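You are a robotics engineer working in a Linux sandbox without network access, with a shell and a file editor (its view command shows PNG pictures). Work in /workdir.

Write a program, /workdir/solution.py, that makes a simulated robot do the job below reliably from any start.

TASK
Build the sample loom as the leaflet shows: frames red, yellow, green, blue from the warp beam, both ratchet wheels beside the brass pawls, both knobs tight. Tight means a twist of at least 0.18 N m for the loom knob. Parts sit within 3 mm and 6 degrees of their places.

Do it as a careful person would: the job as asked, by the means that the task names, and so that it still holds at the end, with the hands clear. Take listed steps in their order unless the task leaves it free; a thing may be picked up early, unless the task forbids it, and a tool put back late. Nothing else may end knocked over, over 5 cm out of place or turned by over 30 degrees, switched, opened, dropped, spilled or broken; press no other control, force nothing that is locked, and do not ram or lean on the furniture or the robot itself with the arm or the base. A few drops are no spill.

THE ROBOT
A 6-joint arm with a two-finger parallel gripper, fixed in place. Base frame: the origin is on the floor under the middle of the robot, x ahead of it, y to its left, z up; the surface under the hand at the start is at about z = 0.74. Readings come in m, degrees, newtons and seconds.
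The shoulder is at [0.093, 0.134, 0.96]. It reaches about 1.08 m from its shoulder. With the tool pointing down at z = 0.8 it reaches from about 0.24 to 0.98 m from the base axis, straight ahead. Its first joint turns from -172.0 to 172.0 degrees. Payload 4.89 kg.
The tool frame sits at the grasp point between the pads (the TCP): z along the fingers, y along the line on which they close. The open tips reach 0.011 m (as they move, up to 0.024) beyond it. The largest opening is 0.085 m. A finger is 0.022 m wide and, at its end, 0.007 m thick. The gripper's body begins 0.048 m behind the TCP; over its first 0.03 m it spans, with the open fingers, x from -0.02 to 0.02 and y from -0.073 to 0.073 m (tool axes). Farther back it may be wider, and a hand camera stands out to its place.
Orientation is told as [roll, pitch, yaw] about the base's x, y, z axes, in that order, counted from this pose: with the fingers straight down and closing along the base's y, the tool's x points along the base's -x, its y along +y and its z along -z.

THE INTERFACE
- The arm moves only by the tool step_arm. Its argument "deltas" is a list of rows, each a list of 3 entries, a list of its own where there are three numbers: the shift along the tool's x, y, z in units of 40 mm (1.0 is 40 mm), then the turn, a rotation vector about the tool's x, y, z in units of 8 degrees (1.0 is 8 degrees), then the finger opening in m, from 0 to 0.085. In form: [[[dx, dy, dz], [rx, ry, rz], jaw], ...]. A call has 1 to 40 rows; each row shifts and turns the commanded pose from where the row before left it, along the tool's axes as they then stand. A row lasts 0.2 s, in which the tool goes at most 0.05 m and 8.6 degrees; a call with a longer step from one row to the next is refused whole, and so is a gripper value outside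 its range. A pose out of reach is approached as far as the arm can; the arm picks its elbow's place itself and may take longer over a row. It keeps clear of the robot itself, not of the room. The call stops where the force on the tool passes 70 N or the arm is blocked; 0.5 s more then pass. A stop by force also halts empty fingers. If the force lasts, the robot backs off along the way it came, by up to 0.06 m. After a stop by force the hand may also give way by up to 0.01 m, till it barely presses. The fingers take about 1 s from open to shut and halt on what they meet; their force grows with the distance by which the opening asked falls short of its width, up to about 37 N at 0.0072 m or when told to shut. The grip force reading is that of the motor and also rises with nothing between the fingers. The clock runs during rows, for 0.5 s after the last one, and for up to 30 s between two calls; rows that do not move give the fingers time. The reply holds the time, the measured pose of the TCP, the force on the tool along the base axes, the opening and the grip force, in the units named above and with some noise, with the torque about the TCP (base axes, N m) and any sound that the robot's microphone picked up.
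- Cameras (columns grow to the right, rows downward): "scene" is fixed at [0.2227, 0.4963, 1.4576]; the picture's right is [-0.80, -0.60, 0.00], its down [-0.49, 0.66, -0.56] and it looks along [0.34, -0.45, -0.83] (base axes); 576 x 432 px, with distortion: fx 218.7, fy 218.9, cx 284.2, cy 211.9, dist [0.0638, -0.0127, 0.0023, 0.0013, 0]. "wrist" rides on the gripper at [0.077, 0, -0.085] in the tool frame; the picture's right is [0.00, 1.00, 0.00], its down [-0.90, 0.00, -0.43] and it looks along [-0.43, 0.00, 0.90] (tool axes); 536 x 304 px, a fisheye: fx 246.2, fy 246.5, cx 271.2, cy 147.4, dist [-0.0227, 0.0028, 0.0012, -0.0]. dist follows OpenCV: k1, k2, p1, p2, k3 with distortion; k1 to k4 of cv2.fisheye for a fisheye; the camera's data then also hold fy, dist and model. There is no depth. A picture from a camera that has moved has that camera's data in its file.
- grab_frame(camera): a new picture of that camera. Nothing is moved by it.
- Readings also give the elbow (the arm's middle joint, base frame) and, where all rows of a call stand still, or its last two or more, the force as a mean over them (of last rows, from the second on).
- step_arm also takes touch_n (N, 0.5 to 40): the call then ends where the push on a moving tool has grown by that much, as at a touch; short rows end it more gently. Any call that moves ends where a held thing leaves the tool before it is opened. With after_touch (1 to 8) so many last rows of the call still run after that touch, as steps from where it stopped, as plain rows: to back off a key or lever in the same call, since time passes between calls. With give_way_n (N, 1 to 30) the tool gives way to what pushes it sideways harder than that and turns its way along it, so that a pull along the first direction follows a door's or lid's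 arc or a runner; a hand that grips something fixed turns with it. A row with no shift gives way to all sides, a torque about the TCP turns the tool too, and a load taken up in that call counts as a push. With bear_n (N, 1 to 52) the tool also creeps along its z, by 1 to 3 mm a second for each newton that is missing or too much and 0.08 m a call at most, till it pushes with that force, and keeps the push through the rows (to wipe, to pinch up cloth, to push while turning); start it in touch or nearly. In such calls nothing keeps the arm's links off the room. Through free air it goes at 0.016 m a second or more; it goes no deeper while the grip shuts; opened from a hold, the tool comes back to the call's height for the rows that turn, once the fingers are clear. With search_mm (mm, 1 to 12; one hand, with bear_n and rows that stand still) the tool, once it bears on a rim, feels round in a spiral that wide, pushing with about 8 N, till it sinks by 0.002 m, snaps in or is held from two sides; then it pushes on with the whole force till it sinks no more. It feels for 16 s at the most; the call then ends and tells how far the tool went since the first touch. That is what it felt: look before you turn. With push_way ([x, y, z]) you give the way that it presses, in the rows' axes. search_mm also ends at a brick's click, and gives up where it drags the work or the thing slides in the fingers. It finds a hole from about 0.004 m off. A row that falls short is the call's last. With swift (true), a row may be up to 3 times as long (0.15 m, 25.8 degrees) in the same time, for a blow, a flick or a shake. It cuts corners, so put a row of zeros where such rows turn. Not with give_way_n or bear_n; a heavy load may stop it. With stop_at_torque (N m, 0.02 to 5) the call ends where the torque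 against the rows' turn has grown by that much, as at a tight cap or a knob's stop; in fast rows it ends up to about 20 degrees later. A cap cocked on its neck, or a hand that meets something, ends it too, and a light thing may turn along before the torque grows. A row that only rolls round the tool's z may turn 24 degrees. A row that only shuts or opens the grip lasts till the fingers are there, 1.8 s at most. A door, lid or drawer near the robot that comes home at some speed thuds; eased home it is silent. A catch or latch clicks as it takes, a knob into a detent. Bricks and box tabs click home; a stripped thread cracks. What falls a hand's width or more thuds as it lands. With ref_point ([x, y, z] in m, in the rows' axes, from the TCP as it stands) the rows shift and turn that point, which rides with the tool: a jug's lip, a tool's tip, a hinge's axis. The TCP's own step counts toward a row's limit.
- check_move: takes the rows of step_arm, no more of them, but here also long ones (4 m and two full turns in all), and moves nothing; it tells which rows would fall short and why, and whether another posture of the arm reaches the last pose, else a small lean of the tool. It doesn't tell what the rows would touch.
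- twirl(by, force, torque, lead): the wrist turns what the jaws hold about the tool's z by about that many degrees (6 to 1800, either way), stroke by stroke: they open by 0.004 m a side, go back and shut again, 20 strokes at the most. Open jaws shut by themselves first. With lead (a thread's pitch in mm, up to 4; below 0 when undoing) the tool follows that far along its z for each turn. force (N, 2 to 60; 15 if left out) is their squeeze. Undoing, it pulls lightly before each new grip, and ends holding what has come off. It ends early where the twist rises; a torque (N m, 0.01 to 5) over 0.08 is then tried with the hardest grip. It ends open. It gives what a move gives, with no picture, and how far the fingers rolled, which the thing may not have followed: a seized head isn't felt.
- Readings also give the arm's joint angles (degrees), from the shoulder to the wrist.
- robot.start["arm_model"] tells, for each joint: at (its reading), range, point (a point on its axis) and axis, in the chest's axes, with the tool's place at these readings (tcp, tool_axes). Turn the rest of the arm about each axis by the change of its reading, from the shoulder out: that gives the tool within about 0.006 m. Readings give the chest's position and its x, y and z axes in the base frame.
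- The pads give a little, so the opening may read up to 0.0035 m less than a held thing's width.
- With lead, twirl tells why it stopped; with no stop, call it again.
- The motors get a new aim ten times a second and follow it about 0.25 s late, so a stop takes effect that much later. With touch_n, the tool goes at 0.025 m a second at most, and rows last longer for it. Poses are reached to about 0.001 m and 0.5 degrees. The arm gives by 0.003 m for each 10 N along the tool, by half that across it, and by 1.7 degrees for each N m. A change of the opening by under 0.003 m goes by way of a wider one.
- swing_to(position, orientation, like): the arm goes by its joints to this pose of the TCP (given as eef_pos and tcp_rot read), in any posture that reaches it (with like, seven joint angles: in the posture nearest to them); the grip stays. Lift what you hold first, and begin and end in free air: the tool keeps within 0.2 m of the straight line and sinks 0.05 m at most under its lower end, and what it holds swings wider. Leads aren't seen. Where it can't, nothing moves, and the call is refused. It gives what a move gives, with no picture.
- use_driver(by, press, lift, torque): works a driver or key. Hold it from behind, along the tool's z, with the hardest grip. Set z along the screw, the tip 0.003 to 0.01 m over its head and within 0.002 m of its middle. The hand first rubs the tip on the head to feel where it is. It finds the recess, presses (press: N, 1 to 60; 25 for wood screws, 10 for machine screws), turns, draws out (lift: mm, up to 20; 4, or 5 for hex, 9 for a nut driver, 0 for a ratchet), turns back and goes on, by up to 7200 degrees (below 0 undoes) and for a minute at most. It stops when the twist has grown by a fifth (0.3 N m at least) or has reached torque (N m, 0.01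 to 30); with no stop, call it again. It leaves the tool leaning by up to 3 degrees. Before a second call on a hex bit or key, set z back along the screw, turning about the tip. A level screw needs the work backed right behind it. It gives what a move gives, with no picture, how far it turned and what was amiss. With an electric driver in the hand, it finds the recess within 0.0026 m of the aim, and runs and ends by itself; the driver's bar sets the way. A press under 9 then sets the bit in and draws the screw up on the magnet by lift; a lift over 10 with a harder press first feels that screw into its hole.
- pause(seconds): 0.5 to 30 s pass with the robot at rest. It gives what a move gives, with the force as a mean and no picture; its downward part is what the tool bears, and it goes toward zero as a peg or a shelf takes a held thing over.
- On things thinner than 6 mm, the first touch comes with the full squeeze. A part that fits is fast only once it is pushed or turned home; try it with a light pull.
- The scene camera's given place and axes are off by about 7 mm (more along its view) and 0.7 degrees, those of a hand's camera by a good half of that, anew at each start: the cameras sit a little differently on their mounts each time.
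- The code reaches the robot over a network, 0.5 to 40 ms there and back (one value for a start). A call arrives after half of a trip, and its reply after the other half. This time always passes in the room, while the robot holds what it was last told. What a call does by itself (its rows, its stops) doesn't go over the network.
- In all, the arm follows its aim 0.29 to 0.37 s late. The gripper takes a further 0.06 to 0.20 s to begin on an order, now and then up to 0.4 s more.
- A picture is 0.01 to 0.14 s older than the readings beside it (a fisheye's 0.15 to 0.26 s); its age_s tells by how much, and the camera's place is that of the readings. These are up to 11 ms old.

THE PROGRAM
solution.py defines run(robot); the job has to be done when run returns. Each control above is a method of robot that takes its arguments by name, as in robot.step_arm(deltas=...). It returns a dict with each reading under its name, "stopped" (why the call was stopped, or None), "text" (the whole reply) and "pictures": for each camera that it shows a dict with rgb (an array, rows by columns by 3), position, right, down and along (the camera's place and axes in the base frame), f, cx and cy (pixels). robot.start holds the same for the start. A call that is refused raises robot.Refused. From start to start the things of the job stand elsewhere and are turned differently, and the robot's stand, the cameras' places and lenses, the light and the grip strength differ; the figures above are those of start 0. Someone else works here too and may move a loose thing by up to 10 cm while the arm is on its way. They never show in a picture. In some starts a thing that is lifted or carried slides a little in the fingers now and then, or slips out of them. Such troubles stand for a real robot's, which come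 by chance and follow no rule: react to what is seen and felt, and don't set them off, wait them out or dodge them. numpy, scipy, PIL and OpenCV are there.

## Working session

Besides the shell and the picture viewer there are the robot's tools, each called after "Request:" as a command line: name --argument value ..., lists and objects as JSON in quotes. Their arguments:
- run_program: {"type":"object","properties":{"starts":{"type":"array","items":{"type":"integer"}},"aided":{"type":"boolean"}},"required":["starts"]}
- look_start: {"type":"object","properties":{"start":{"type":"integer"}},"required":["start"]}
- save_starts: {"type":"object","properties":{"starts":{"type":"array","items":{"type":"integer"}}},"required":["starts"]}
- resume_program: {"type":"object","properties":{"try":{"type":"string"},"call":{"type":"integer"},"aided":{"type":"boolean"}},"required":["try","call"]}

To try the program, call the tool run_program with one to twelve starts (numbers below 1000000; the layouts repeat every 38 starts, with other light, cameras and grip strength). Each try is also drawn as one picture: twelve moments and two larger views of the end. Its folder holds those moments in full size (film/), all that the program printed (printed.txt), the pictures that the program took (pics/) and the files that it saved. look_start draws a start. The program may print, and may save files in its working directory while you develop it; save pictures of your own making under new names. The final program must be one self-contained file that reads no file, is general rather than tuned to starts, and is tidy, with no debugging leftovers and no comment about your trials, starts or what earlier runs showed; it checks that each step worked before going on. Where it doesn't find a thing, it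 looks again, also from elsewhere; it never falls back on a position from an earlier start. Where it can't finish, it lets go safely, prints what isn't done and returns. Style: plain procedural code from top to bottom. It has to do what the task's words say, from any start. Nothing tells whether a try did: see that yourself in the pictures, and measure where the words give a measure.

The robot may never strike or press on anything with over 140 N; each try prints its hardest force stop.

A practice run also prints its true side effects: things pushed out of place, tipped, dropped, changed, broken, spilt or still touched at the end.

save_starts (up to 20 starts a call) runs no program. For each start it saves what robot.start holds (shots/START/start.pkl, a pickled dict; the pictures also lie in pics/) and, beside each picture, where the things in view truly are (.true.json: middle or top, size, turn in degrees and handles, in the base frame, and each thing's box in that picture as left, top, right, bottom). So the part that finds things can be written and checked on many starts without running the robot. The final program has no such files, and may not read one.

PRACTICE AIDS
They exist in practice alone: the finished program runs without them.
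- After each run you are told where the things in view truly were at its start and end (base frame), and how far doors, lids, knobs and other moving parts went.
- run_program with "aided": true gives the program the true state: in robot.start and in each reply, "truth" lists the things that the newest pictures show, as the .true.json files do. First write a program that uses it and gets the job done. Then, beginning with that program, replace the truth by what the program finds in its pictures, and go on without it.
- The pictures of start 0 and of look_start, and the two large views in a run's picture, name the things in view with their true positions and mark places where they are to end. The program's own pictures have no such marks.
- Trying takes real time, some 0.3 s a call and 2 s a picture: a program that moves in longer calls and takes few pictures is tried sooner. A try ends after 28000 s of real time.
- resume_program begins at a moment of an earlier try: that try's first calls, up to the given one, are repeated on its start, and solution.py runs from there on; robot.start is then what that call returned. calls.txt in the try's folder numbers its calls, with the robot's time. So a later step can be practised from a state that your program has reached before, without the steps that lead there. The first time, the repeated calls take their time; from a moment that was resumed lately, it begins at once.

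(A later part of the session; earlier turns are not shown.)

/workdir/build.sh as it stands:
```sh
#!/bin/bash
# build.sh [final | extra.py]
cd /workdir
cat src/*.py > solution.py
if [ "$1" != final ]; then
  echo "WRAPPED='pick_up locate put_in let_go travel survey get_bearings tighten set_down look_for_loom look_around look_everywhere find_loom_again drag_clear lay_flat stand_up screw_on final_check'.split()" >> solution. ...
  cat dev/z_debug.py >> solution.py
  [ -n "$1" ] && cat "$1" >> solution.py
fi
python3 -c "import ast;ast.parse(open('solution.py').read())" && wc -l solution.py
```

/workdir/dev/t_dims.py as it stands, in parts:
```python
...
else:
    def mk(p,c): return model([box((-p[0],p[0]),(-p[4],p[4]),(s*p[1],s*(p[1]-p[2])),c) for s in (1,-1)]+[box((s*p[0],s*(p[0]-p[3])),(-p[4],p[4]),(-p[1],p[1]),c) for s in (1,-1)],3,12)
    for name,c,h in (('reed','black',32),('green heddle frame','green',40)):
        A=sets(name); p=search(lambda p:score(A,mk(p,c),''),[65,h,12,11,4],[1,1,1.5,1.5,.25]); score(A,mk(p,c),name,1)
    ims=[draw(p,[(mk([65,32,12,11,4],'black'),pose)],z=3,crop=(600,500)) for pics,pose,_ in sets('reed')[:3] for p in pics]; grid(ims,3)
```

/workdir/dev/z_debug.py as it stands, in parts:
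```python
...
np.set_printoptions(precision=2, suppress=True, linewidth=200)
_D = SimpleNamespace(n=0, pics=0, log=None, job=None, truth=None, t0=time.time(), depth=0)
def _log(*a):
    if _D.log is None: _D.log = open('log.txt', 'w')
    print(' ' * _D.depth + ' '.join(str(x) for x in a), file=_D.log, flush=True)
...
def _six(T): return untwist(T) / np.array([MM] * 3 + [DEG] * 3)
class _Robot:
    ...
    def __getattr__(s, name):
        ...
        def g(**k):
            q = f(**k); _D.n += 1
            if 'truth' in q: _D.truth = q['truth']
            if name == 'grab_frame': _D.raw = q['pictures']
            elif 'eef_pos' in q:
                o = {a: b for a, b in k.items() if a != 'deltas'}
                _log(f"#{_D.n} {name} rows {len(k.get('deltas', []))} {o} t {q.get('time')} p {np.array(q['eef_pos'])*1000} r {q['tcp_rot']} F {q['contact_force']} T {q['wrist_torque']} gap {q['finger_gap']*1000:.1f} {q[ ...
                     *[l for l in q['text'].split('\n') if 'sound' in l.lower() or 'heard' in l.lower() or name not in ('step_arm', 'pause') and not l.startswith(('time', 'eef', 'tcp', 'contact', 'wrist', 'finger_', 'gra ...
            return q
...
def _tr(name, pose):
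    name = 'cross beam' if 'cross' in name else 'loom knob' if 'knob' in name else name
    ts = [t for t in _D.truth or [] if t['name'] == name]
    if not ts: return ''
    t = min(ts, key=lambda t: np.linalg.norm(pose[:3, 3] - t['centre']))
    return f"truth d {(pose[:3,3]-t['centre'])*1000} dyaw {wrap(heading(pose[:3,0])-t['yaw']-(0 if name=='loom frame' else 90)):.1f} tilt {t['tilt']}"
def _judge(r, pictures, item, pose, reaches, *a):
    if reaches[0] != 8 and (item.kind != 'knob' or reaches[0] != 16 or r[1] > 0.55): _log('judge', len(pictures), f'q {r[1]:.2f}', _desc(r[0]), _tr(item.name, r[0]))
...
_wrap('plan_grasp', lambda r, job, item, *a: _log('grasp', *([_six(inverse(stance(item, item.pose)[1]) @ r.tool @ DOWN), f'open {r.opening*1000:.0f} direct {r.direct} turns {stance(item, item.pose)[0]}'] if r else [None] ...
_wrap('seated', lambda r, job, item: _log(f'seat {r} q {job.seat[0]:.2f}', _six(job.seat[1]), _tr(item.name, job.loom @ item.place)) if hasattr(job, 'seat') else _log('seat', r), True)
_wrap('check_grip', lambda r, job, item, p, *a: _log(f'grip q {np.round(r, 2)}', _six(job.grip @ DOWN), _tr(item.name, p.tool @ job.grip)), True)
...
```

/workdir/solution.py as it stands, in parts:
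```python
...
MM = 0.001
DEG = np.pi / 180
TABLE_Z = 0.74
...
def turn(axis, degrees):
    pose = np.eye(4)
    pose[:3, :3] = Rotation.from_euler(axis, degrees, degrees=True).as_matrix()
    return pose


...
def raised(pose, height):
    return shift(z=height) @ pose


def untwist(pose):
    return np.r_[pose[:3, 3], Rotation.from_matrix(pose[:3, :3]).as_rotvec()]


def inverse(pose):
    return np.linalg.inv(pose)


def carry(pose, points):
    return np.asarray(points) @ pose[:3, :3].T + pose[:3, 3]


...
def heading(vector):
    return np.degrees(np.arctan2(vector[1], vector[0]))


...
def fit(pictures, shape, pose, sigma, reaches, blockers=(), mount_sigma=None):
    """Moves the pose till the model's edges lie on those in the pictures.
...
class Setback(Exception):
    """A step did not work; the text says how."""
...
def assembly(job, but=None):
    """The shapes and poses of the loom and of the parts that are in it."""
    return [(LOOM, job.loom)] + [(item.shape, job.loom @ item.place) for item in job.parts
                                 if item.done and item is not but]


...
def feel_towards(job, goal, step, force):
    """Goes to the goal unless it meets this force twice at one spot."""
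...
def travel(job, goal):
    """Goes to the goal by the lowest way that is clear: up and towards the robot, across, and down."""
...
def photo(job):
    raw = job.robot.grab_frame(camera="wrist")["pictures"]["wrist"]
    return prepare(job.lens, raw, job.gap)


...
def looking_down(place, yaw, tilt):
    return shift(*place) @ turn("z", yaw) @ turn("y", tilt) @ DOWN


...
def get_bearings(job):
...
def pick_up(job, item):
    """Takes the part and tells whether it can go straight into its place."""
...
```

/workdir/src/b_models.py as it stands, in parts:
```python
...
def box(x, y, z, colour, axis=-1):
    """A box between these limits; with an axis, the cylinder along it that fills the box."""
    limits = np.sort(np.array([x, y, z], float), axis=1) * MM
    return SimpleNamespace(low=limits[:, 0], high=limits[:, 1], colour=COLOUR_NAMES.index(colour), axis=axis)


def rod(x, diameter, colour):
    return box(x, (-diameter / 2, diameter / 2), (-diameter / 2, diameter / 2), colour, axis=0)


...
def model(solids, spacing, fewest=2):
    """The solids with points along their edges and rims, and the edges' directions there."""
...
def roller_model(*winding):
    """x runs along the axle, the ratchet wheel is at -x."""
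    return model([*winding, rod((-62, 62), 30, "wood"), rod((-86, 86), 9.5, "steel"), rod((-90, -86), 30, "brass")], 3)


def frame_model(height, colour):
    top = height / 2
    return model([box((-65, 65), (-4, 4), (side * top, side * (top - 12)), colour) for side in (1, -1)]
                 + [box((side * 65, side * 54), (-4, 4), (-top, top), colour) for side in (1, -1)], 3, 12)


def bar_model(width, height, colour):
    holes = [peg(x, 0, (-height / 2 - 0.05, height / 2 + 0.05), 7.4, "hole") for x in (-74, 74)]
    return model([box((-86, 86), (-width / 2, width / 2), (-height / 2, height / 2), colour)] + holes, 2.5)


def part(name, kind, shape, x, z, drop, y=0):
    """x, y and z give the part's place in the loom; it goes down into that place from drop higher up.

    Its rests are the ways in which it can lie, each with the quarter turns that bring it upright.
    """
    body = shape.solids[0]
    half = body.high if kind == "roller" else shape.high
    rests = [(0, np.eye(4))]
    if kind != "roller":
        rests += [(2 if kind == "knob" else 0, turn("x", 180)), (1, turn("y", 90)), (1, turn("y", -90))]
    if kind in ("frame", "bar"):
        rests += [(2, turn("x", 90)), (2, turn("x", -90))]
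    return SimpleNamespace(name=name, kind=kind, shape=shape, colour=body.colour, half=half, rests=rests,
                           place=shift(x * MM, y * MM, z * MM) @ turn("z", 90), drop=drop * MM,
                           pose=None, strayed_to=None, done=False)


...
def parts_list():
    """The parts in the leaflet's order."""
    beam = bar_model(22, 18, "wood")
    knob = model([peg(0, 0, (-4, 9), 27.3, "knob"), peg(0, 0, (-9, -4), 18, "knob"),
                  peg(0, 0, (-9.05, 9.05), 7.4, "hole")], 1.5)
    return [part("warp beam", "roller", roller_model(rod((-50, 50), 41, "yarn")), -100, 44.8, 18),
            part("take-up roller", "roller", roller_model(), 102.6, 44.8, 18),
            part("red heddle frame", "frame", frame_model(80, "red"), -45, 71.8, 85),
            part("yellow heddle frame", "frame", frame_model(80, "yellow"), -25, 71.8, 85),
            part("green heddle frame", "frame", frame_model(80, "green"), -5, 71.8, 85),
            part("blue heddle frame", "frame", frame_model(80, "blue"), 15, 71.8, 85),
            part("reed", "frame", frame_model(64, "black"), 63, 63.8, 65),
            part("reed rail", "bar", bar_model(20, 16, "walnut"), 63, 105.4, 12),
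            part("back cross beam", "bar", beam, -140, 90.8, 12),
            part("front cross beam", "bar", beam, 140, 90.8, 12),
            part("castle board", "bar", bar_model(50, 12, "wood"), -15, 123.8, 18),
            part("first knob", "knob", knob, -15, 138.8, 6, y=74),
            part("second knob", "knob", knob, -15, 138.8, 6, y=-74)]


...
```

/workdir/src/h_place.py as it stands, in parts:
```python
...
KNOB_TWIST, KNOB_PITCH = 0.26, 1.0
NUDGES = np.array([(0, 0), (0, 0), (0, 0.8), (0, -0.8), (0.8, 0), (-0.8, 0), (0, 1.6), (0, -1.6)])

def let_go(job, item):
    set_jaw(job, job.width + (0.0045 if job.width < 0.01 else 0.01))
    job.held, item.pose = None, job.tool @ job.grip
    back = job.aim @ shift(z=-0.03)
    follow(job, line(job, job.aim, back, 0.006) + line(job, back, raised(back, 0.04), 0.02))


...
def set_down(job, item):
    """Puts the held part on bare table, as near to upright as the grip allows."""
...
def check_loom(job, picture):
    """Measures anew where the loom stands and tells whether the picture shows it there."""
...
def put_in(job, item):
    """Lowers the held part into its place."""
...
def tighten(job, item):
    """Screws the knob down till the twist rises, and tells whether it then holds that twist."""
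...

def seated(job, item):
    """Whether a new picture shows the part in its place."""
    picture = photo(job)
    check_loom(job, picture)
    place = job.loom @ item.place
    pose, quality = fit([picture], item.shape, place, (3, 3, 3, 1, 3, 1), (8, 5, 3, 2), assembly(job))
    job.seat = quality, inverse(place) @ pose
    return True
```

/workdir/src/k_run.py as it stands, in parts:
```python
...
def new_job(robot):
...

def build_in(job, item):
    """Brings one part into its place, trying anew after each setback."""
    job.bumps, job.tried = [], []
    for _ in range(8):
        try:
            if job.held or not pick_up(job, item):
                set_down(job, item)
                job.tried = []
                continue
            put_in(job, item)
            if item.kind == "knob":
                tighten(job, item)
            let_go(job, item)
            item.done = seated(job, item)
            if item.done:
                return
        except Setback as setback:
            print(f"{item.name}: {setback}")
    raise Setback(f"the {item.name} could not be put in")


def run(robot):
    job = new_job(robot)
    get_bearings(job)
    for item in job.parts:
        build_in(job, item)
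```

View /tmp/a.png

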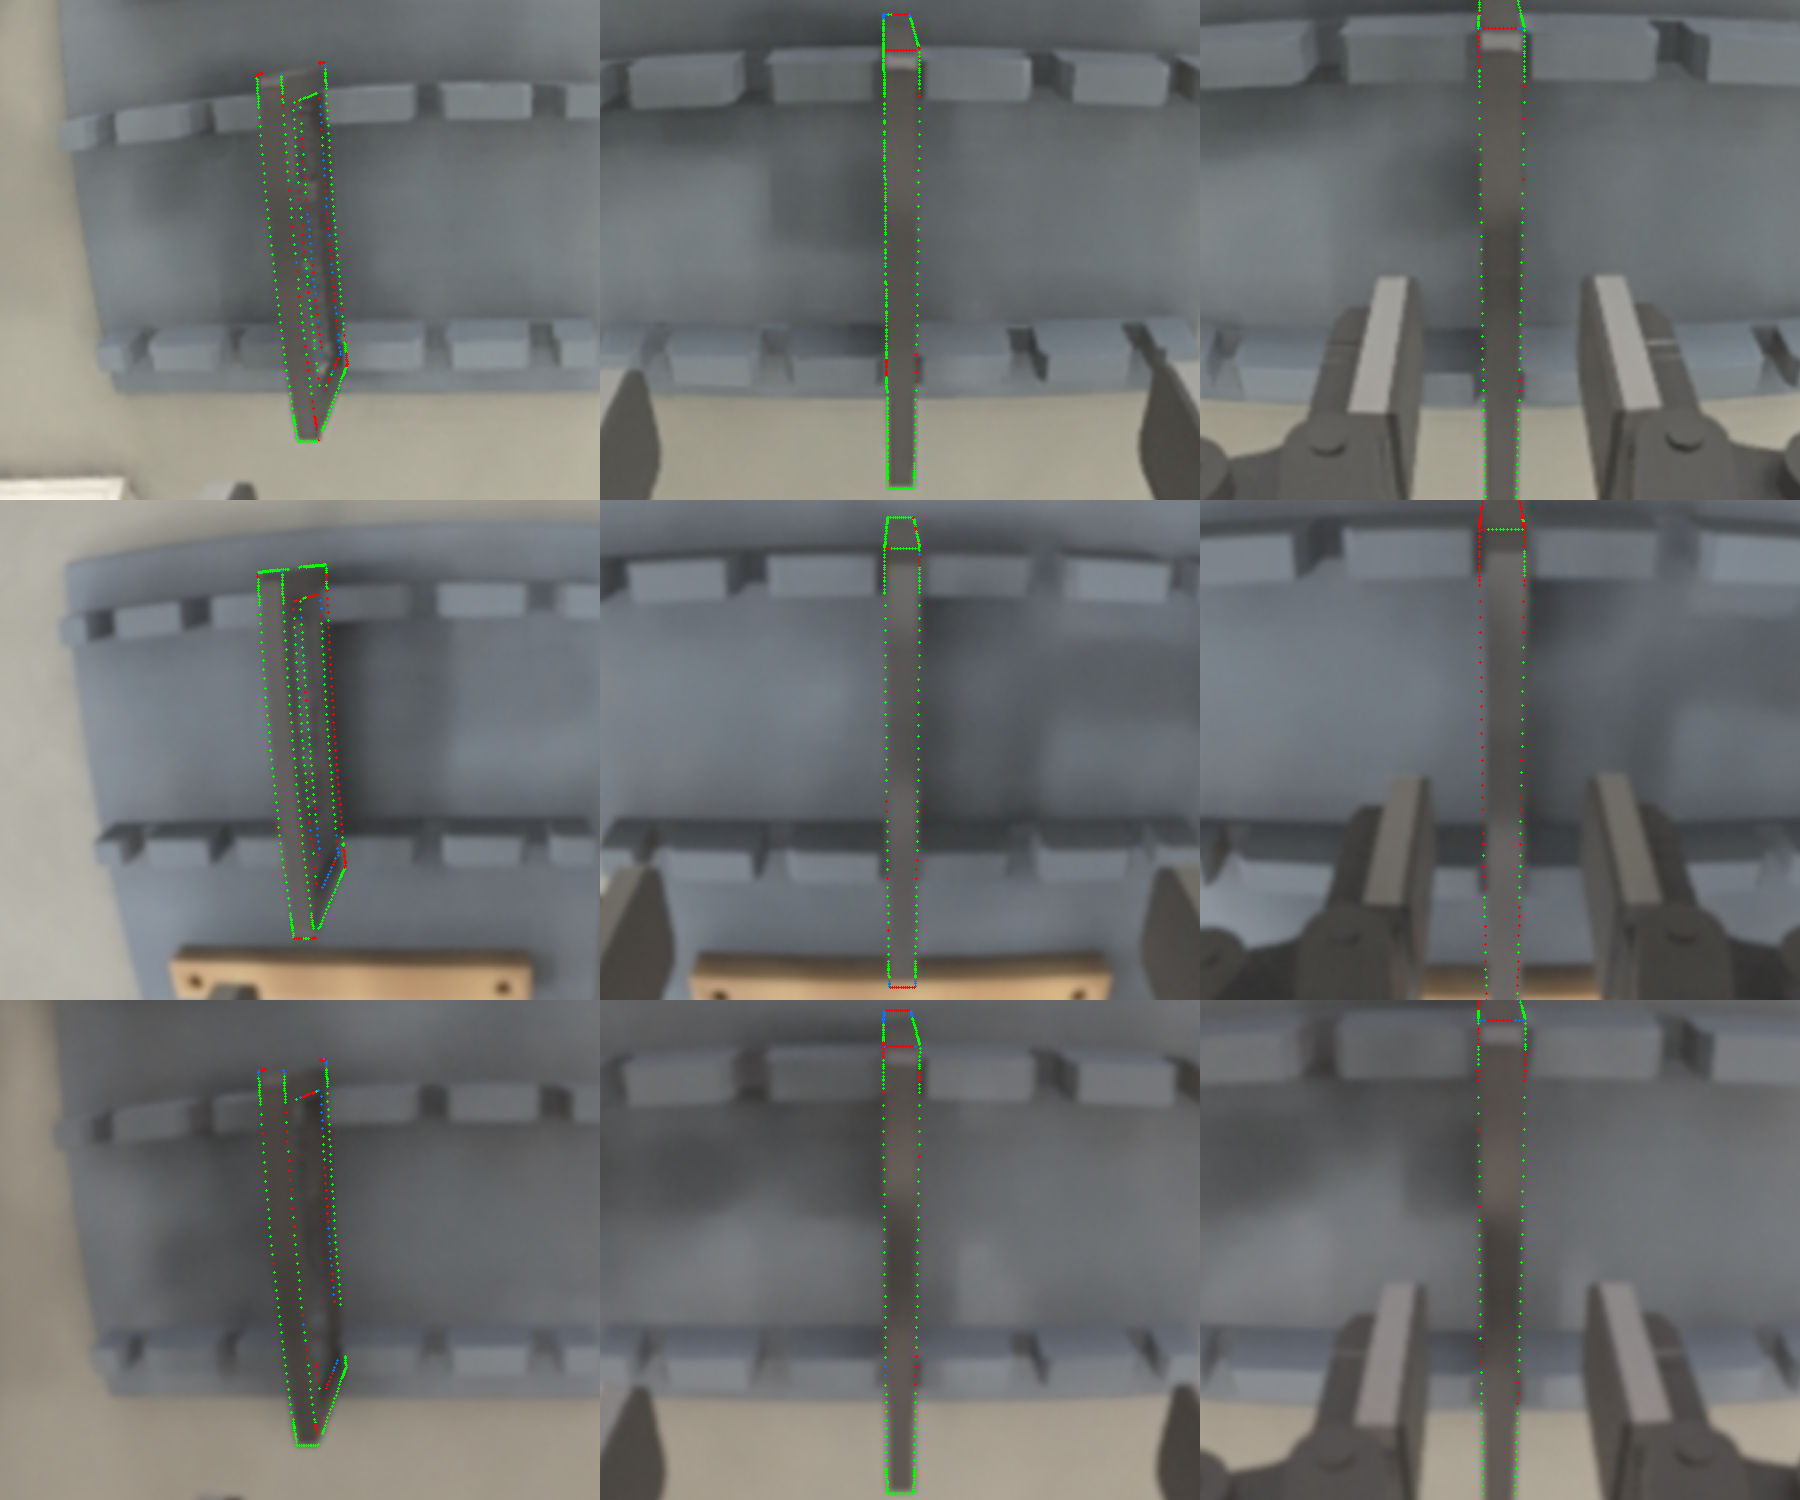

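```bash
cd /workdir && python3 - <<'E'
s=open('dev/t_dims.py').read()
s=s.replace("box((-p[0],p[0]),(-p[4],p[4]),(s*p[1],s*(p[1]-p[2])),c)","box((p[5]-p[0],p[0]-p[5]),(-p[4],p[4]),(s*p[1],s*(p[1]-p[2])),c)").replace("(-p[4],p[4]),(-p[1],p[1]),c)","(-p[4],p[4]),(p[6]-p[1],p[1]-p[6]),c)")
s=s.replace("[65,h,12,11,4],[1,1,1.5,1.5,.25]","[65,h,10,10,4,2.5,2.5],[.5,.5,1,1,.2,.7,.7]").replace("[65,32,12,11,4]","[65,32,10,10,4,2.5,2.5]")
s=s.replace("(('reed','black',32),('green heddle frame','green',40))","(('reed','black',32),('green heddle frame','green',40)) if sys.argv[1]=='a' else (('red heddle frame','red',40),('blue heddle frame','blue',40))")
open('dev/t_dims.py','w').write(s)
E
export OMP_NUM_THREADS=1; python3 dev/t_dims.py b > /tmp/r.txt & python3 dev/t_dims.py a; wait; cat /tmp/r.txt
```

```text
0.7059175725104994 [65, 32, 10, 10, 4, 2.5, 2.5]
0.7182784213703016 [64.5, 32, 10, 10, 4, 2.5, 1.8]
0.7246961161522466 [64.5, 32, 10, 10, 3.8, 2.5, 1.8]
0.7279826839508302 [64.5, 32, 10, 10, 3.9, 2.5, 1.8]
  0.80 [-1.23  0.18  0.46]
  0.74 [-0.01 -0.66 -0.31]
  0.68 [-0.33  0.06 -0.11]
  0.75 [-1.07  0.45  0.74]
  0.70 [-0.41  1.   -0.22]
  0.71 [ 0.76 -0.14 -0.29]
0.8597508400238751 [65, 40, 10, 10, 4, 2.5, 2.5]
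0.8685973658719399 [64.5, 40, 10, 10, 4, 1.8, 1.8]
0.8685973658719399 [64.5, 40, 10, 10, 4, 1.8, 1.8]
0.8685973658719399 [64.5, 40, 10, 10, 4, 1.8, 1.8]
  0.90 [-0.93  0.15 -0.87]
  0.89 [ 0.05  0.05 -0.36]
  0.79 [ 0.17 -0.17 -0.71]
  0.88 [ 0.07 -0.02 -0.65]
  0.79 [-0.54  0.08 -1.13]
  0.90 [-0.55  0.61 -0.16]
  0.92 [ 0.33  1.03 -0.84]
0.8658342194883913 [65, 40, 10, 10, 4, 2.5, 2.5]
0.8730819220792166 [64.5, 39.5, 10, 10, 4, 2.5, 2.5]
0.8730819220792166 [64.5, 39.5, 10, 10, 4, 2.5, 2.5]
0.8774886326193981 [64.75, 39.5, 10.5, 10, 4, 2.5, 2.5]
  0.90 [-1.04 -0.14 -0.01]
  0.87 [0.44 0.17 0.2 ]
  0.91 [-0.    0.14  0.49]
  0.90 [0.27 0.22 0.56]
  0.82 [-0.2   0.08  0.59]
  0.85 [ 0.23  0.6  -1.01]
  0.88 [ 0.63 -0.68  0.26]
0.8305683885630021 [65, 40, 10, 10, 4, 2.5, 2.5]
0.8426754048797006 [64.5, 40, 11.0, 10, 4, 2.5, 2.5]
0.8482392417184611 [64.5, 40.5, 11.0, 10, 4, 2.5, 2.5]
0.8512216602564159 [64.5, 40.5, 11.0, 10, 3.9, 2.5, 2.5]
  0.86 [-0.37  0.17 -0.44]
  0.76 [ 0.02 -0.07 -0.28]
  0.93 [ 0.01  0.16 -0.35]
  0.77 [ 0.57 -0.18 -0.02]
  0.90 [-0.86  0.5  -0.76]
  0.89 [-0.09  0.08 -0.24]
```

```bash
cd /workdir && grep -B3 'left the tool' runs/017_start14/log.txt | cut -c1-190; python3 - <<'E'
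def sub(f, a, b, n=1):
    s=open(f).read(); assert s.count(a)>=1, (f,a); open(f,'w').write(s.replace(a,b) if n==0 else s.replace(a,b,n))
def cut(f,a,b,new):
    s=open(f).read(); i=s.index(a); j=s.index(b,i) if b else len(s); open(f,'w').write(s[:i]+new+s[j:])
f='src/b_models.py'
sub(f,'rod((-62, 62), 30, "wood"), rod((-86, 86), 9.5, "steel"), rod((-90, -86), 30, "brass")','rod((-62, 62), 28, "wood"), rod((-86, 86), 10, "steel"), rod((-90, -86), 30, "brass")')
sub(f,'rod((-50, 50), 41, "yarn")','rod((-49.5, 49.5), 41.3, "yarn")')
cut(f,'    top = height / 2\n','def bar_model','''    """Two bars and two posts; the notches where they meet stand for the bevelled corners."""
    top = height / 2
    return model([box((-62.4, 62.4), (-4, 4), (side * top, side * (top - 10.3)), colour) for side in (1, -1)]
                 + [box((side * 64.7, side * 54.7), (-4, 4), (2.3 - top, top - 2.3), colour) for side in (1, -1)], 3, 12)


''')
sub(f,'half = body.high if kind == "roller" else shape.high','half = body.high if kind == "roller" else shape.high')
f='src/h_place.py'
cut(f,'def seated(',None,'''def seated(job, item):
    """Whether a new picture shows the part in its place."""
    picture = photo(job)
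    check_loom(job, picture)
    place = job.loom @ item.place
    pose, quality = fit([picture], item.shape, place, (3, 3, 3, 1, 3, 1), (8, 5, 3, 2), assembly(job))
    job.seat = quality, inverse(place) @ pose
    return quality > 0.3 and (np.abs(untwist(inverse(place) @ pose)) < SEAT_TOLERANCE).all()


''')
sub(f,'NUDGES =','SEAT_TOLERANCE = np.array([3.5 * MM, 3 * MM, 6 * MM, 5 * DEG, 5 * DEG, 5 * DEG])\nNUDGES =')
f='src/k_run.py'
cut(f,'def build_in(',None,'''def build_in(job, item):
    """Brings one part into its place, trying anew after each setback."""
    job.bumps, job.tried = [], []
    for _ in range(12):
        try:
            if job.held or not pick_up(job, item):
                set_down(job, item)
                job.tried = []
                continue
            put_in(job, item)
            fast = item.kind != "knob" or tighten(job, item)
            let_go(job, item)
            item.done = fast and seated(job, item)
            if item.done:
                return
            print(f"{item.name}: it does not sit right")
        except Setback as setback:
            print(f"{item.name}: {setback}")
    raise Setback(f"the {item.name} could not be put in")


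def stand_back(job):
    """Sets down whatever is still held and takes the hand well clear."""
    try:
        if job.held:
            set_down(job, job.held)
    except Setback:
        if job.held:
            feel_towards(job, raised(job.tool, TABLE_Z - job.tool[2, 3]), 0.004, 3.5)
            let_go(job, job.held)
    if job.loom is not None:
        yaw = heading(job.loom[:3, 3])
        travel(job, looking_down(carry(turn("z", yaw), (0.5, 0, 1.08)), yaw, 0))


def run(robot):
    job = new_job(robot)
    try:
        get_bearings(job)
        for item in job.parts:
            build_in(job, item)
    except (Setback, robot.Refused) as trouble:
        print(f"Stopped: {trouble}.")
    try:
        stand_back(job)
    except (Setback, robot.Refused) as trouble:
        print(f"The hand is not clear: {trouble}.")
    missing = [item.name for item in job.parts if not item.done]
    print("Not done: " + ", ".join(missing) + "." if missing else "The loom is built.")
''')
f='dev/z_debug.py'
sub(f,'''            q = f(**k); _D.n += 1
''','''            if name == 'step_arm' and _D.drop is not None and _D.job.held and (_D.drop < len(k['deltas'])):
                rows = [[r[0], r[1], r[2] if i < _D.drop else min(_D.job.width + 0.008, .085)] for i, r in enumerate((k['deltas'] + [[[0,0,0],[0,0,0],0]] * 3)[:_D.drop + 3])][:40]
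                _D.drop = None; f(deltas=rows); q = f(deltas=[[[0, 0, 0], [0, 0, 0], 0.0]]); q['stopped'] = 'FORCED DROP'
            else:
                if name == 'step_arm' and _D.drop is not None and _D.job.held: _D.drop -= len(k['deltas'])
                q = f(**k)
            _D.n += 1
''')
sub(f,'depth=0)','depth=0, drop=None)')
sub(f,'''_six(job.seat[1]), _tr(item.name, job.loom @ item.place))''','''_six(job.seat[1]), _place(job, item))''')
sub(f,'def _judge(','''def _place(job, item):
    name = 'cross beam' if 'cross' in item.name else 'loom knob' if 'knob' in item.name else item.name
    ts = [t for t in _D.truth or [] if t['name'] == name]; lo = [t for t in _D.truth or [] if t['name'] == 'loom frame']
    if not ts or not lo: return ''
    t = min(ts, key=lambda t: np.linalg.norm((job.loom @ item.place)[:3, 3] - t['centre']))
    return f"truth d {((np.array(t['centre']) - lo[0]['centre']) @ job.loom[:3, :3] + [0, -.002 * (item.kind != 'roller'), .068] - item.place[:3, 3]) * 1000} tilt {t['tilt']}"
def _judge(''')
E
cat > dev/x5.py <<'E'
def dev_run(robot):
    job=new_job(robot); get_bearings(job); rng=np.random.default_rng(int(abs(job.loom[0,3])*1e6))
    for item in job.parts[2:7]:
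        _D.drop=int(rng.integers(4,20)); _log('=== drop',item.name,_D.drop)
        try: build_in(job,item); print(item.name,'OK')
        except Setback as e:
            print(e); _log('=== FAILED',item.name)
            stand_back(job); photo(job)
E
sed -i 's/for _ in range(12):\n        try/X/' src/k_run.py; ./build.sh dev/x5.py; sed -i 's/    for _ in range(12):$/    for _ in range(6):/' solution.py; grep -n 'range(6):' solution.py
```

```text
 #434 step_arm rows 7 {} t 779.5 p [ 139.3 -684.4  797. ] r [-0.2, 0.5, -72.7] F [-0.3, -0.8, 0.3] T [0.0, 0.04, 0.03] gap 20.1 23.9 
> put_in reed rail
 > travel
  #435 step_arm rows 28 {} t 782.0 p [ 153.5 -596.3  921.4] r [-0.4, 0.3, -64.9] F [1.2, 0.6, 0.8] T [-0.07, 0.08, -0.02] gap 0.1 17.5 stopped in row 9: the held thing left the tool; the com
1518 solution.py
1335:    for _ in range(6):
1377:    for _ in range(6):
```

Request:
run_program --starts '[1,2,6,8,10,12,13,54]' --aided true

```text
start 1: the program ran to its end; ended at 1359 s after 544 calls; force stops 0; side effects: none; picture: runs/018_start1/film.png
truly, at the start (base frame, m): loom frame middle [0.591, -0.416, 0.808], turned -32.0 degrees; red heddle frame middle [0.813, -0.294, 0.793], turned -135.0 degrees; yellow heddle frame middle [0.906, -0.2, 0.793], turned -135.0 degrees; green heddle frame middle [0.782, -0.325, 0.793], turned -135.0 degrees; blue heddle frame middle [0.875, -0.231, 0.793], turned -135.0 degrees; reed middle [0.844, -0.263, 0.785], turned -135.0 degrees; warp beam middle [0.429, -0.615, 0.773], turned -135.0 degrees; take-up roller middle [0.379, -0.665, 0.773], turned -135.0 degrees; cross beam middle [0.759, -0.178, 0.758], turned -45.0 degrees; cross beam middle [0.716, -0.136, 0.758], turned -45.0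 degrees; reed rail middle [0.285, -0.463, 0.748], turned 129.0 degrees; castle board middle [0.209, -0.829, 0.746], turned 16.0 degrees; loom knob middle [0.301, -0.525, 0.758], turned -99.0 degrees; loom knob middle [0.156, -0.652, 0.758], turned -20.0 degrees; beam board middle [0.329, -0.654, 0.76], turned -135.0 degrees
truly, at the end (base frame, m): loom frame middle [0.591, -0.416, 0.808], turned -32.0 degrees; red heddle frame middle [0.554, -0.391, 0.812], turned -31.0 degrees; yellow heddle frame middle [0.57, -0.402, 0.812], turned 149.0 degrees; green heddle frame middle [0.587, -0.413, 0.812], turned 149.0 degrees; blue heddle frame middle [0.457, -0.509, 0.78], turned -120.0 degrees; reed middle [0.646, -0.447, 0.804], turned -32.0 degrees; warp beam middle [0.429, -0.615, 0.773], turned -135.0 degrees; take-up roller middle [0.379, -0.665, 0.773], turned -135.0 degrees; cross beam middle [0.759, -0.178, 0.758], turned -45.0 degrees; cross beam middle [0.716, -0.136, 0.758], turned -45.0 degrees; reed rail middle [0.285, -0.463, 0.748], turned 129.0 degrees; castle board middle [0.209, -0.829, 0.746], turned 16.0 degrees; loom knob middle [0.301, -0.525, 0.758], turned -99.0 degrees; loom knob middle [0.156, -0.652, 0.758], turned -20.0 degrees; loom leaflet middle [0.794, -0.704, 0.873], turned -128.0 degrees; shaft board middle [0.794, -0.214, 0.756], turned -135.0 degrees
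red heddle frame: it slipped out of the fingers
red heddle frame: there is no room to take it
red heddle frame: it is no longer where it was
red heddle frame OK
yellow heddle frame: it slipped out of the fingers
yellow heddle frame: it slipped out of the fingers
yellow heddle frame OK
green heddle frame: it slipped out of the fingers
green heddle frame OK
blue heddle frame: it slipped out of the fingers
blue heddle frame: it is not to be found
blue heddle frame: it is not to be found
the blue heddle frame could not be put in
reed: it slipped out of the fingers
reed: the fingers did not shut on it as planned
reed OK

start 2: the program ran to its end; ended at 962 s after 423 calls; force stops 0; side effects: none; picture: runs/018_start2/film.png
truly, at the start (base frame, m): loom frame middle [0.636, -0.27, 0.808], turned 130.0 degrees; red heddle frame middle [0.83, -0.173, 0.793], turned -136.0 degrees; yellow heddle frame middle [0.925, -0.081, 0.793], turned -136.0 degrees; green heddle frame middle [0.799, -0.203, 0.793], turned -136.0 degrees; blue heddle frame middle [0.894, -0.112, 0.793], turned -136.0 degrees; reed middle [0.862, -0.142, 0.785], turned -136.0 degrees; warp beam middle [0.499, -0.472, 0.762], turned -52.0 degrees; take-up roller middle [0.182, -0.635, 0.754], turned 46.0 degrees; cross beam middle [0.779, -0.056, 0.758], turned -46.0 degrees; cross beam middle [0.714, -0.022, 0.758], turned 132.0 degrees; reed rail middle [0.357, -0.628, 0.757], turned -138.0 degrees; castle board middle [0.311, -0.709, 0.755], turned -162.0 degrees; loom knob middle [0.426, -0.41, 0.749], turned 111.0 degrees; loom knob middle [0.228, -0.484, 0.758], turned -55.0 degrees; shaft board middle [0.813, -0.092, 0.756], turned -136.0 degrees
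truly, at the end (base frame, m): loom frame middle [0.636, -0.27, 0.808], turned 130.0 degrees; red heddle frame middle [0.663, -0.305, 0.812], turned 130.0 degrees; yellow heddle frame middle [0.65, -0.289, 0.812], turned 129.0 degrees; green heddle frame middle [0.637, -0.275, 0.812], turned 130.0 degrees; blue heddle frame middle [0.624, -0.26, 0.812], turned 130.0 degrees; reed middle [0.65, -0.126, 0.769], turned -137.0 degrees; warp beam middle [0.499, -0.472, 0.762], turned -52.0 degrees; take-up roller middle [0.182, -0.635, 0.754], turned 46.0 degrees; cross beam middle [0.779, -0.056, 0.758], turned -46.0 degrees; cross beam middle [0.714, -0.022, 0.758], turned 132.0 degrees; reed rail middle [0.357, -0.628, 0.757], turned -138.0 degrees; castle board middle [0.311, -0.709, 0.755], turned -162.0 degrees; loom knob middle [0.426, -0.41, 0.749], turned 111.0 degrees; loom knob middle [0.228, -0.484, 0.758], turned -55.0 degrees
red heddle frame: it slipped out of the fingers
red heddle frame: it does not go in
red heddle frame OK
yellow heddle frame: it slipped out of the fingers
yellow heddle frame OK
green heddle frame: it slipped out of the fingers
green heddle frame OK
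blue heddle frame: it slipped out of the fingers
blue heddle frame OK
reed: it slipped out of the fingers
reed: it is not to be found
reed: it is not to be found
reed: it is not to be found
reed: it is not to be found
reed: it is not to be found
the reed could not be put in

start 6: the program ran to its end; ended at 670 s after 292 calls; force stops 0; side effects: none; picture: runs/018_start6/film.png
truly, at the start (base frame, m): loom frame middle [0.458, -0.317, 0.808], turned -155.0 degrees; red heddle frame middle [0.729, -0.212, 0.793], turned -135.0 degrees; yellow heddle frame middle [0.822, -0.118, 0.793], turned -135.0 degrees; green heddle frame middle [0.698, -0.243, 0.793], turned -135.0 degrees; blue heddle frame middle [0.791, -0.149, 0.793], turned -135.0 degrees; reed middle [0.76, -0.18, 0.785], turned -135.0 degrees; warp beam middle [0.35, -0.533, 0.773], turned -134.0 degrees; take-up roller middle [0.183, -0.706, 0.766], turned -159.0 degrees; cross beam middle [0.675, -0.096, 0.758], turned -45.0 degrees; cross beam middle [0.633, -0.053, 0.758], turned -45.0 degrees; reed rail middle [0.262, -0.626, 0.757], turned -134.0 degrees; castle board middle [0.152, -0.725, 0.746], turned 48.0 degrees; loom knob middle [0.222, -0.454, 0.758], turned -23.0 degrees; loom knob middle [0.084, -0.538, 0.758], turned 32.0 degrees; beam board middle [0.251, -0.573, 0.76], turned -134.0 degrees
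truly, at the end (base frame, m): loom frame middle [0.458, -0.317, 0.808], turned -155.0 degrees; red heddle frame middle [0.499, -0.3, 0.812], turned -155.0 degrees; yellow heddle frame middle [0.481, -0.309, 0.812], turned -154.0 degrees; green heddle frame middle [0.464, -0.317, 0.812], turned 25.0 degrees; blue heddle frame middle [0.445, -0.325, 0.812], turned 26.0 degrees; reed middle [0.401, -0.346, 0.804], turned 25.0 degrees; warp beam middle [0.35, -0.533, 0.773], turned -134.0 degrees; take-up roller middle [0.183, -0.706, 0.766], turned -159.0 degrees; cross beam middle [0.675, -0.096, 0.758], turned -45.0 degrees; cross beam middle [0.633, -0.053, 0.758], turned -45.0 degrees; reed rail middle [0.262, -0.626, 0.757], turned -134.0 degrees; castle board middle [0.152, -0.725, 0.746], turned 48.0 degrees; loom knob middle [0.222, -0.454, 0.758], turned -23.0 degrees; loom knob middle [0.084, -0.538, 0.758], turned 32.0 degrees; beam board middle [0.251, -0.573, 0.76], turned -134.0 degrees; shaft board middle [0.711, -0.131, 0.756], turned -135.0 degrees
red heddle frame: it slipped out of the fingers
red heddle frame OK
yellow heddle frame: it slipped out of the fingers
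yellow heddle frame OK
green heddle frame: it slipped out of the fingers
green heddle frame OK
blue heddle frame: it slipped out of the fingers
blue heddle frame OK
reed: it slipped out of the fingers
reed: it is no longer where it was
reed OK

start 8: the program ran to its end; ended at 1608 s after 679 calls; force stops 0; side effects: none; picture: runs/018_start8/film.png
truly, at the start (base frame, m): loom frame middle [0.573, -0.452, 0.808], turned -123.0 degrees; red heddle frame middle [0.793, -0.279, 0.793], turned -141.0 degrees; yellow heddle frame middle [0.896, -0.196, 0.793], turned -141.0 degrees; green heddle frame middle [0.759, -0.307, 0.793], turned -141.0 degrees; blue heddle frame middle [0.861, -0.224, 0.793], turned -141.0 degrees; reed middle [0.827, -0.252, 0.785], turned -141.0 degrees; warp beam middle [0.437, -0.629, 0.773], turned -133.0 degrees; take-up roller middle [0.389, -0.68, 0.773], turned -133.0 degrees; cross beam middle [0.752, -0.158, 0.758], turned -51.0 degrees; cross beam middle [0.733, -0.097, 0.758], turned -47.0 degrees; reed rail middle [0.403, -0.784, 0.757], turned -142.0 degrees; castle board middle [0.201, -0.763, 0.753], turned -44.0 degrees; loom knob middle [0.231, -0.523, 0.749], turned -127.0 degrees; loom knob middle [0.202, -0.599, 0.758], turned -99.0 degrees; shaft board middle [0.783, -0.197, 0.756], turned -141.0 degrees
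truly, at the end (base frame, m): loom frame middle [0.573, -0.452, 0.808], turned -123.0 degrees; red heddle frame middle [0.599, -0.416, 0.812], turned -123.0 degrees; yellow heddle frame middle [0.589, -0.433, 0.812], turned -123.0 degrees; green heddle frame middle [0.579, -0.45, 0.812], turned 57.0 degrees; blue heddle frame middle [0.779, -0.302, 0.777], turned 63.0 degrees; reed middle [0.701, -0.326, 0.76], turned -113.0 degrees; warp beam middle [0.437, -0.629, 0.773], turned -133.0 degrees; take-up roller middle [0.389, -0.68, 0.773], turned -133.0 degrees; cross beam middle [0.75, -0.168, 0.758], turned -54.0 degrees; cross beam middle [0.734, -0.106, 0.758], turned -49.0 degrees; reed rail middle [0.403, -0.784, 0.757], turned -142.0 degrees; castle board middle [0.201, -0.763, 0.753], turned -44.0 degrees; loom knob middle [0.231, -0.523, 0.749], turned -127.0 degrees; loom knob middle [0.202, -0.599, 0.758], turned -99.0 degrees
red heddle frame: it slipped out of the fingers
red heddle frame OK
yellow heddle frame: it slipped out of the fingers
yellow heddle frame: the fingers did not shut on it as planned
yellow heddle frame: the fingers did not shut on it as planned
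yellow heddle frame OK
green heddle frame: it slipped out of the fingers
green heddle frame OK
blue heddle frame: it slipped out of the fingers
blue heddle frame: it is not to be found
blue heddle frame: it is not to be found
blue heddle frame: it is not to be found
blue heddle frame: it is not to be found
blue heddle frame: it is not to be found
the blue heddle frame could not be put in
reed: it slipped out of the fingers
reed: the fingers did not shut on it as planned
reed: it is not to be found
reed: it is not to be found
reed: it is not to be found
reed: it is not to be found
the reed could not be put in

start 10: the program ran to its end; ended at 941 s after 431 calls; force stops 0; side effects: none; picture: runs/018_start10/film.png
truly, at the start (base frame, m): loom frame middle [0.554, -0.42, 0.808], turned -150.0 degrees; red heddle frame middle [0.787, -0.271, 0.793], turned -141.0 degrees; yellow heddle frame middle [0.889, -0.187, 0.793], turned -141.0 degrees; green heddle frame middle [0.753, -0.298, 0.793], turned -141.0 degrees; blue heddle frame middle [0.855, -0.215, 0.793], turned -141.0 degrees; reed middle [0.821, -0.243, 0.785], turned -141.0 degrees; warp beam middle [0.437, -0.628, 0.773], turned -137.0 degrees; take-up roller middle [0.619, -0.697, 0.755], turned 132.0 degrees; cross beam middle [0.722, -0.16, 0.758], turned 135.0 degrees; cross beam middle [0.707, -0.103, 0.758], turned -51.0 degrees; reed rail middle [0.29, -0.827, 0.756], turned -35.0 degrees; castle board middle [0.232, -0.759, 0.754], turned 131.0 degrees; loom knob middle [0.227, -0.524, 0.749], turned 84.0 degrees; loom knob middle [0.202, -0.662, 0.758], turned -90.0 degrees
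truly, at the end (base frame, m): loom frame middle [0.554, -0.42, 0.808], turned -150.0 degrees; red heddle frame middle [0.593, -0.4, 0.812], turned 30.0 degrees; yellow heddle frame middle [0.576, -0.41, 0.812], turned 30.0 degrees; green heddle frame middle [0.559, -0.42, 0.812], turned 30.0 degrees; blue heddle frame middle [0.714, -0.306, 0.772], turned 31.0 degrees; reed middle [0.499, -0.454, 0.804], turned 30.0 degrees; warp beam middle [0.437, -0.628, 0.773], turned -137.0 degrees; take-up roller middle [0.619, -0.697, 0.755], turned 132.0 degrees; cross beam middle [0.722, -0.16, 0.758], turned 135.0 degrees; cross beam middle [0.707, -0.103, 0.758], turned -51.0 degrees; reed rail middle [0.29, -0.827, 0.756], turned -35.0 degrees; castle board middle [0.232, -0.759, 0.754], turned 131.0 degrees; loom knob middle [0.227, -0.524, 0.749], turned 84.0 degrees; loom knob middle [0.202, -0.662, 0.758], turned -90.0 degrees; beam board middle [0.336, -0.664, 0.76], turned -137.0 degrees; loom leaflet middle [0.798, -0.701, 0.873], turned -132.0 degrees
red heddle frame: it slipped out of the fingers
red heddle frame OK
yellow heddle frame: it slipped out of the fingers
yellow heddle frame OK
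green heddle frame: it slipped out of the fingers
green heddle frame OK
blue heddle frame: it slipped out of the fingers
blue heddle frame: it is not to be found
blue heddle frame: it is not to be found
blue heddle frame: it is not to be found
blue heddle frame: it is not to be found
blue heddle frame: it is not to be found
the blue heddle frame could not be put in
reed: it slipped out of the fingers
reed OK

start 12: the program ran to its end; ended at 1544 s after 580 calls; force stops 0; side effects: loom blue on the floor; picture: runs/018_start12/film.png
truly, at the start (base frame, m): loom frame middle [0.515, -0.454, 0.808], turned 145.0 degrees; red heddle frame middle [0.754, -0.231, 0.793], turned -135.0 degrees; yellow heddle frame middle [0.847, -0.137, 0.793], turned -135.0 degrees; green heddle frame middle [0.723, -0.262, 0.793], turned -135.0 degrees; blue heddle frame middle [0.816, -0.168, 0.793], turned -135.0 degrees; reed middle [0.785, -0.2, 0.785], turned -135.0 degrees; warp beam middle [0.391, -0.566, 0.773], turned -135.0 degrees; take-up roller middle [0.3, -0.761, 0.775], turned 29.0 degrees; cross beam middle [0.699, -0.115, 0.758], turned -45.0 degrees; cross beam middle [0.656, -0.073, 0.758], turned -45.0 degrees; reed rail middle [0.302, -0.657, 0.757], turned -135.0 degrees; castle board middle [0.254, -0.704, 0.755], turned -135.0 degrees; loom knob middle [0.252, -0.527, 0.758], turned -173.0 degrees; loom knob middle [0.161, -0.51, 0.753], turned -78.0 degrees; beam board middle [0.292, -0.604, 0.76], turned -135.0 degrees
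truly, at the end (base frame, m): loom frame middle [0.515, -0.454, 0.808], turned 145.0 degrees; red heddle frame middle [0.576, -0.289, 0.744], turned 83.0 degrees; yellow heddle frame middle [0.683, -0.074, 0.771], turned -37.0 degrees; green heddle frame middle [0.62, -0.192, 0.759], turned -131.0 degrees; reed middle [0.462, -0.419, 0.804], turned 146.0 degrees; warp beam middle [0.391, -0.566, 0.773], turned -135.0 degrees; take-up roller middle [0.3, -0.761, 0.775], turned 29.0 degrees; cross beam middle [0.699, -0.115, 0.758], turned -45.0 degrees; cross beam middle [0.656, -0.073, 0.758], turned -45.0 degrees; reed rail middle [0.302, -0.657, 0.757], turned -135.0 degrees; castle board middle [0.254, -0.704, 0.755], turned -135.0 degrees; loom knob middle [0.252, -0.527, 0.758], turned -173.0 degrees; loom knob middle [0.161, -0.51, 0.753], turned -78.0 degrees; beam board middle [0.292, -0.604, 0.76], turned -135.0 degrees; loom leaflet middle [0.744, -0.628, 0.873], turned -134.0 degrees; shaft board middle [0.735, -0.15, 0.756], turned -135.0 degrees
red heddle frame: it slipped out of the fingers
red heddle frame: it slipped out of the fingers
red heddle frame: it is no longer where it was
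red heddle frame: there is no room to take it
red heddle frame: there is no room to take it
red heddle frame: there is no room to take it
the red heddle frame could not be put in
yellow heddle frame: it slipped out of the fingers
yellow heddle frame: it is not to be found
yellow heddle frame: it is not to be found
yellow heddle frame: it is not to be found
yellow heddle frame: it is not to be found
yellow heddle frame: it is not to be found
the yellow heddle frame could not be put in
green heddle frame: it slipped out of the fingers
green heddle frame: it is not to be found
green heddle frame: it is not to be found
green heddle frame: there is no room to take it
green heddle frame: there is no room to take it
green heddle frame: there is no room to take it
the green heddle frame could not be put in
blue heddle frame: it slipped out of the fingers
blue heddle frame: the fingers did not shut on it as planned
blue heddle frame: the fingers did not shut on it as planned
the blue heddle frame could not be put in
reed: it slipped out of the fingers
reed OK

start 13: the program ran to its end; ended at 1618 s after 648 calls; force stops 0; side effects: none; picture: runs/018_start13/film.png
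truly, at the start (base frame, m): loom frame middle [0.546, -0.271, 0.808], turned 76.0 degrees; red heddle frame middle [0.748, -0.085, 0.793], turned -134.0 degrees; yellow heddle frame middle [0.84, 0.01, 0.793], turned -134.0 degrees; green heddle frame middle [0.718, -0.116, 0.793], turned -134.0 degrees; blue heddle frame middle [0.809, -0.021, 0.793], turned -134.0 degrees; reed middle [0.779, -0.053, 0.785], turned -134.0 degrees; warp beam middle [0.4, -0.454, 0.773], turned -136.0 degrees; take-up roller middle [0.266, -0.681, 0.757], turned -152.0 degrees; cross beam middle [0.692, 0.03, 0.758], turned -44.0 degrees; cross beam middle [0.649, 0.072, 0.758], turned -44.0 degrees; reed rail middle [0.31, -0.545, 0.757], turned -136.0 degrees; castle board middle [0.188, -0.63, 0.746], turned -148.0 degrees; loom knob middle [0.244, -0.323, 0.751], turned 56.0 degrees; loom knob middle [0.262, -0.261, 0.749], turned 171.0 degrees; beam board middle [0.3, -0.492, 0.76], turned -136.0 degrees
truly, at the end (base frame, m): loom frame middle [0.546, -0.271, 0.808], turned 76.0 degrees; red heddle frame middle [0.533, -0.315, 0.812], turned 76.0 degrees; yellow heddle frame middle [0.539, -0.295, 0.812], turned 75.0 degrees; green heddle frame middle [0.549, -0.229, 0.775], turned -104.0 degrees; blue heddle frame middle [0.726, -0.088, 0.777], turned 7.0 degrees; reed middle [0.561, -0.21, 0.807], turned 76.0 degrees; warp beam middle [0.4, -0.454, 0.773], turned -136.0 degrees; take-up roller middle [0.266, -0.681, 0.757], turned -152.0 degrees; cross beam middle [0.692, 0.03, 0.758], turned -44.0 degrees; cross beam middle [0.649, 0.072, 0.758], turned -44.0 degrees; reed rail middle [0.31, -0.545, 0.757], turned -136.0 degrees; castle board middle [0.188,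 -0.63, 0.746], turned -148.0 degrees; loom knob middle [0.244, -0.323, 0.751], turned 56.0 degrees; loom knob middle [0.262, -0.261, 0.749], turned 171.0 degrees
red heddle frame: it slipped out of the fingers
red heddle frame OK
yellow heddle frame: it slipped out of the fingers
yellow heddle frame OK
green heddle frame: it slipped out of the fingers
green heddle frame: it is not to be found
green heddle frame: it is not to be found
green heddle frame: it is not to be found
green heddle frame: it is not to be found
green heddle frame: it is not to be found
the green heddle frame could not be put in
blue heddle frame: it slipped out of the fingers
blue heddle frame: it is not to be found
blue heddle frame: it is not to be found
blue heddle frame: it is not to be found
blue heddle frame: it is not to be found
blue heddle frame: it is not to be found
the blue heddle frame could not be put in
reed: it slipped out of the fingers
reed: it does not sit right
reed: it is not to be found
reed: it is not to be found
reed: it is not to be found
reed: the fingers did not shut on it as planned
the reed could not be put in

start 54: the program ran to its end; ended at 2274 s after 944 calls; force stops 0; side effects: none; picture: runs/018_start54/film.png
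truly, at the start (base frame, m): loom frame middle [0.439, -0.642, 0.808], turned 116.0 degrees; red heddle frame middle [0.672, -0.445, 0.793], turned -138.0 degrees; yellow heddle frame middle [0.771, -0.357, 0.793], turned -138.0 degrees; green heddle frame middle [0.639, -0.474, 0.793], turned -138.0 degrees; blue heddle frame middle [0.738, -0.387, 0.793], turned -138.0 degrees; reed middle [0.705, -0.416, 0.785], turned -138.0 degrees; warp beam middle [0.299, -0.777, 0.773], turned -132.0 degrees; take-up roller middle [0.107, -0.979, 0.768], turned -39.0 degrees; cross beam middle [0.625, -0.326, 0.758], turned -48.0 degrees; cross beam middle [0.585, -0.282, 0.758], turned -48.0 degrees; reed rail middle [0.215, -0.874, 0.757], turned -132.0 degrees; castle board middle [0.17, -0.982, 0.754], turned -160.0 degrees; loom knob middle [0.104, -0.722, 0.758], turned -94.0 degrees; loom knob middle [0.056, -0.77, 0.758], turned -72.0 degrees; beam board middle [0.201, -0.822, 0.76], turned -132.0 degrees
truly, at the end (base frame, m): 
red heddle frame: it slipped out of the fingers
red heddle frame OK
yellow heddle frame: it slipped out of the fingers
yellow heddle frame: it does not go in
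yellow heddle frame: it does not go in
yellow heddle frame: it does not go in
the yellow heddle frame could not be put in
green heddle frame: it slipped out of the fingers
green heddle frame OK
blue heddle frame: it slipped out of the fingers
blue heddle frame: it is not to be found
blue heddle frame: it is not to be found
blue heddle frame: it is not to be found
blue heddle frame: it is not to be found
blue heddle frame: it is not to be found
the blue heddle frame could not be put in
reed: it slipped out of the fingers
reed: it is not to be found
reed: it is not to be found
reed: it is not to be found
reed: it is not to be found
reed: it is not to be found
the reed could not be put in
```

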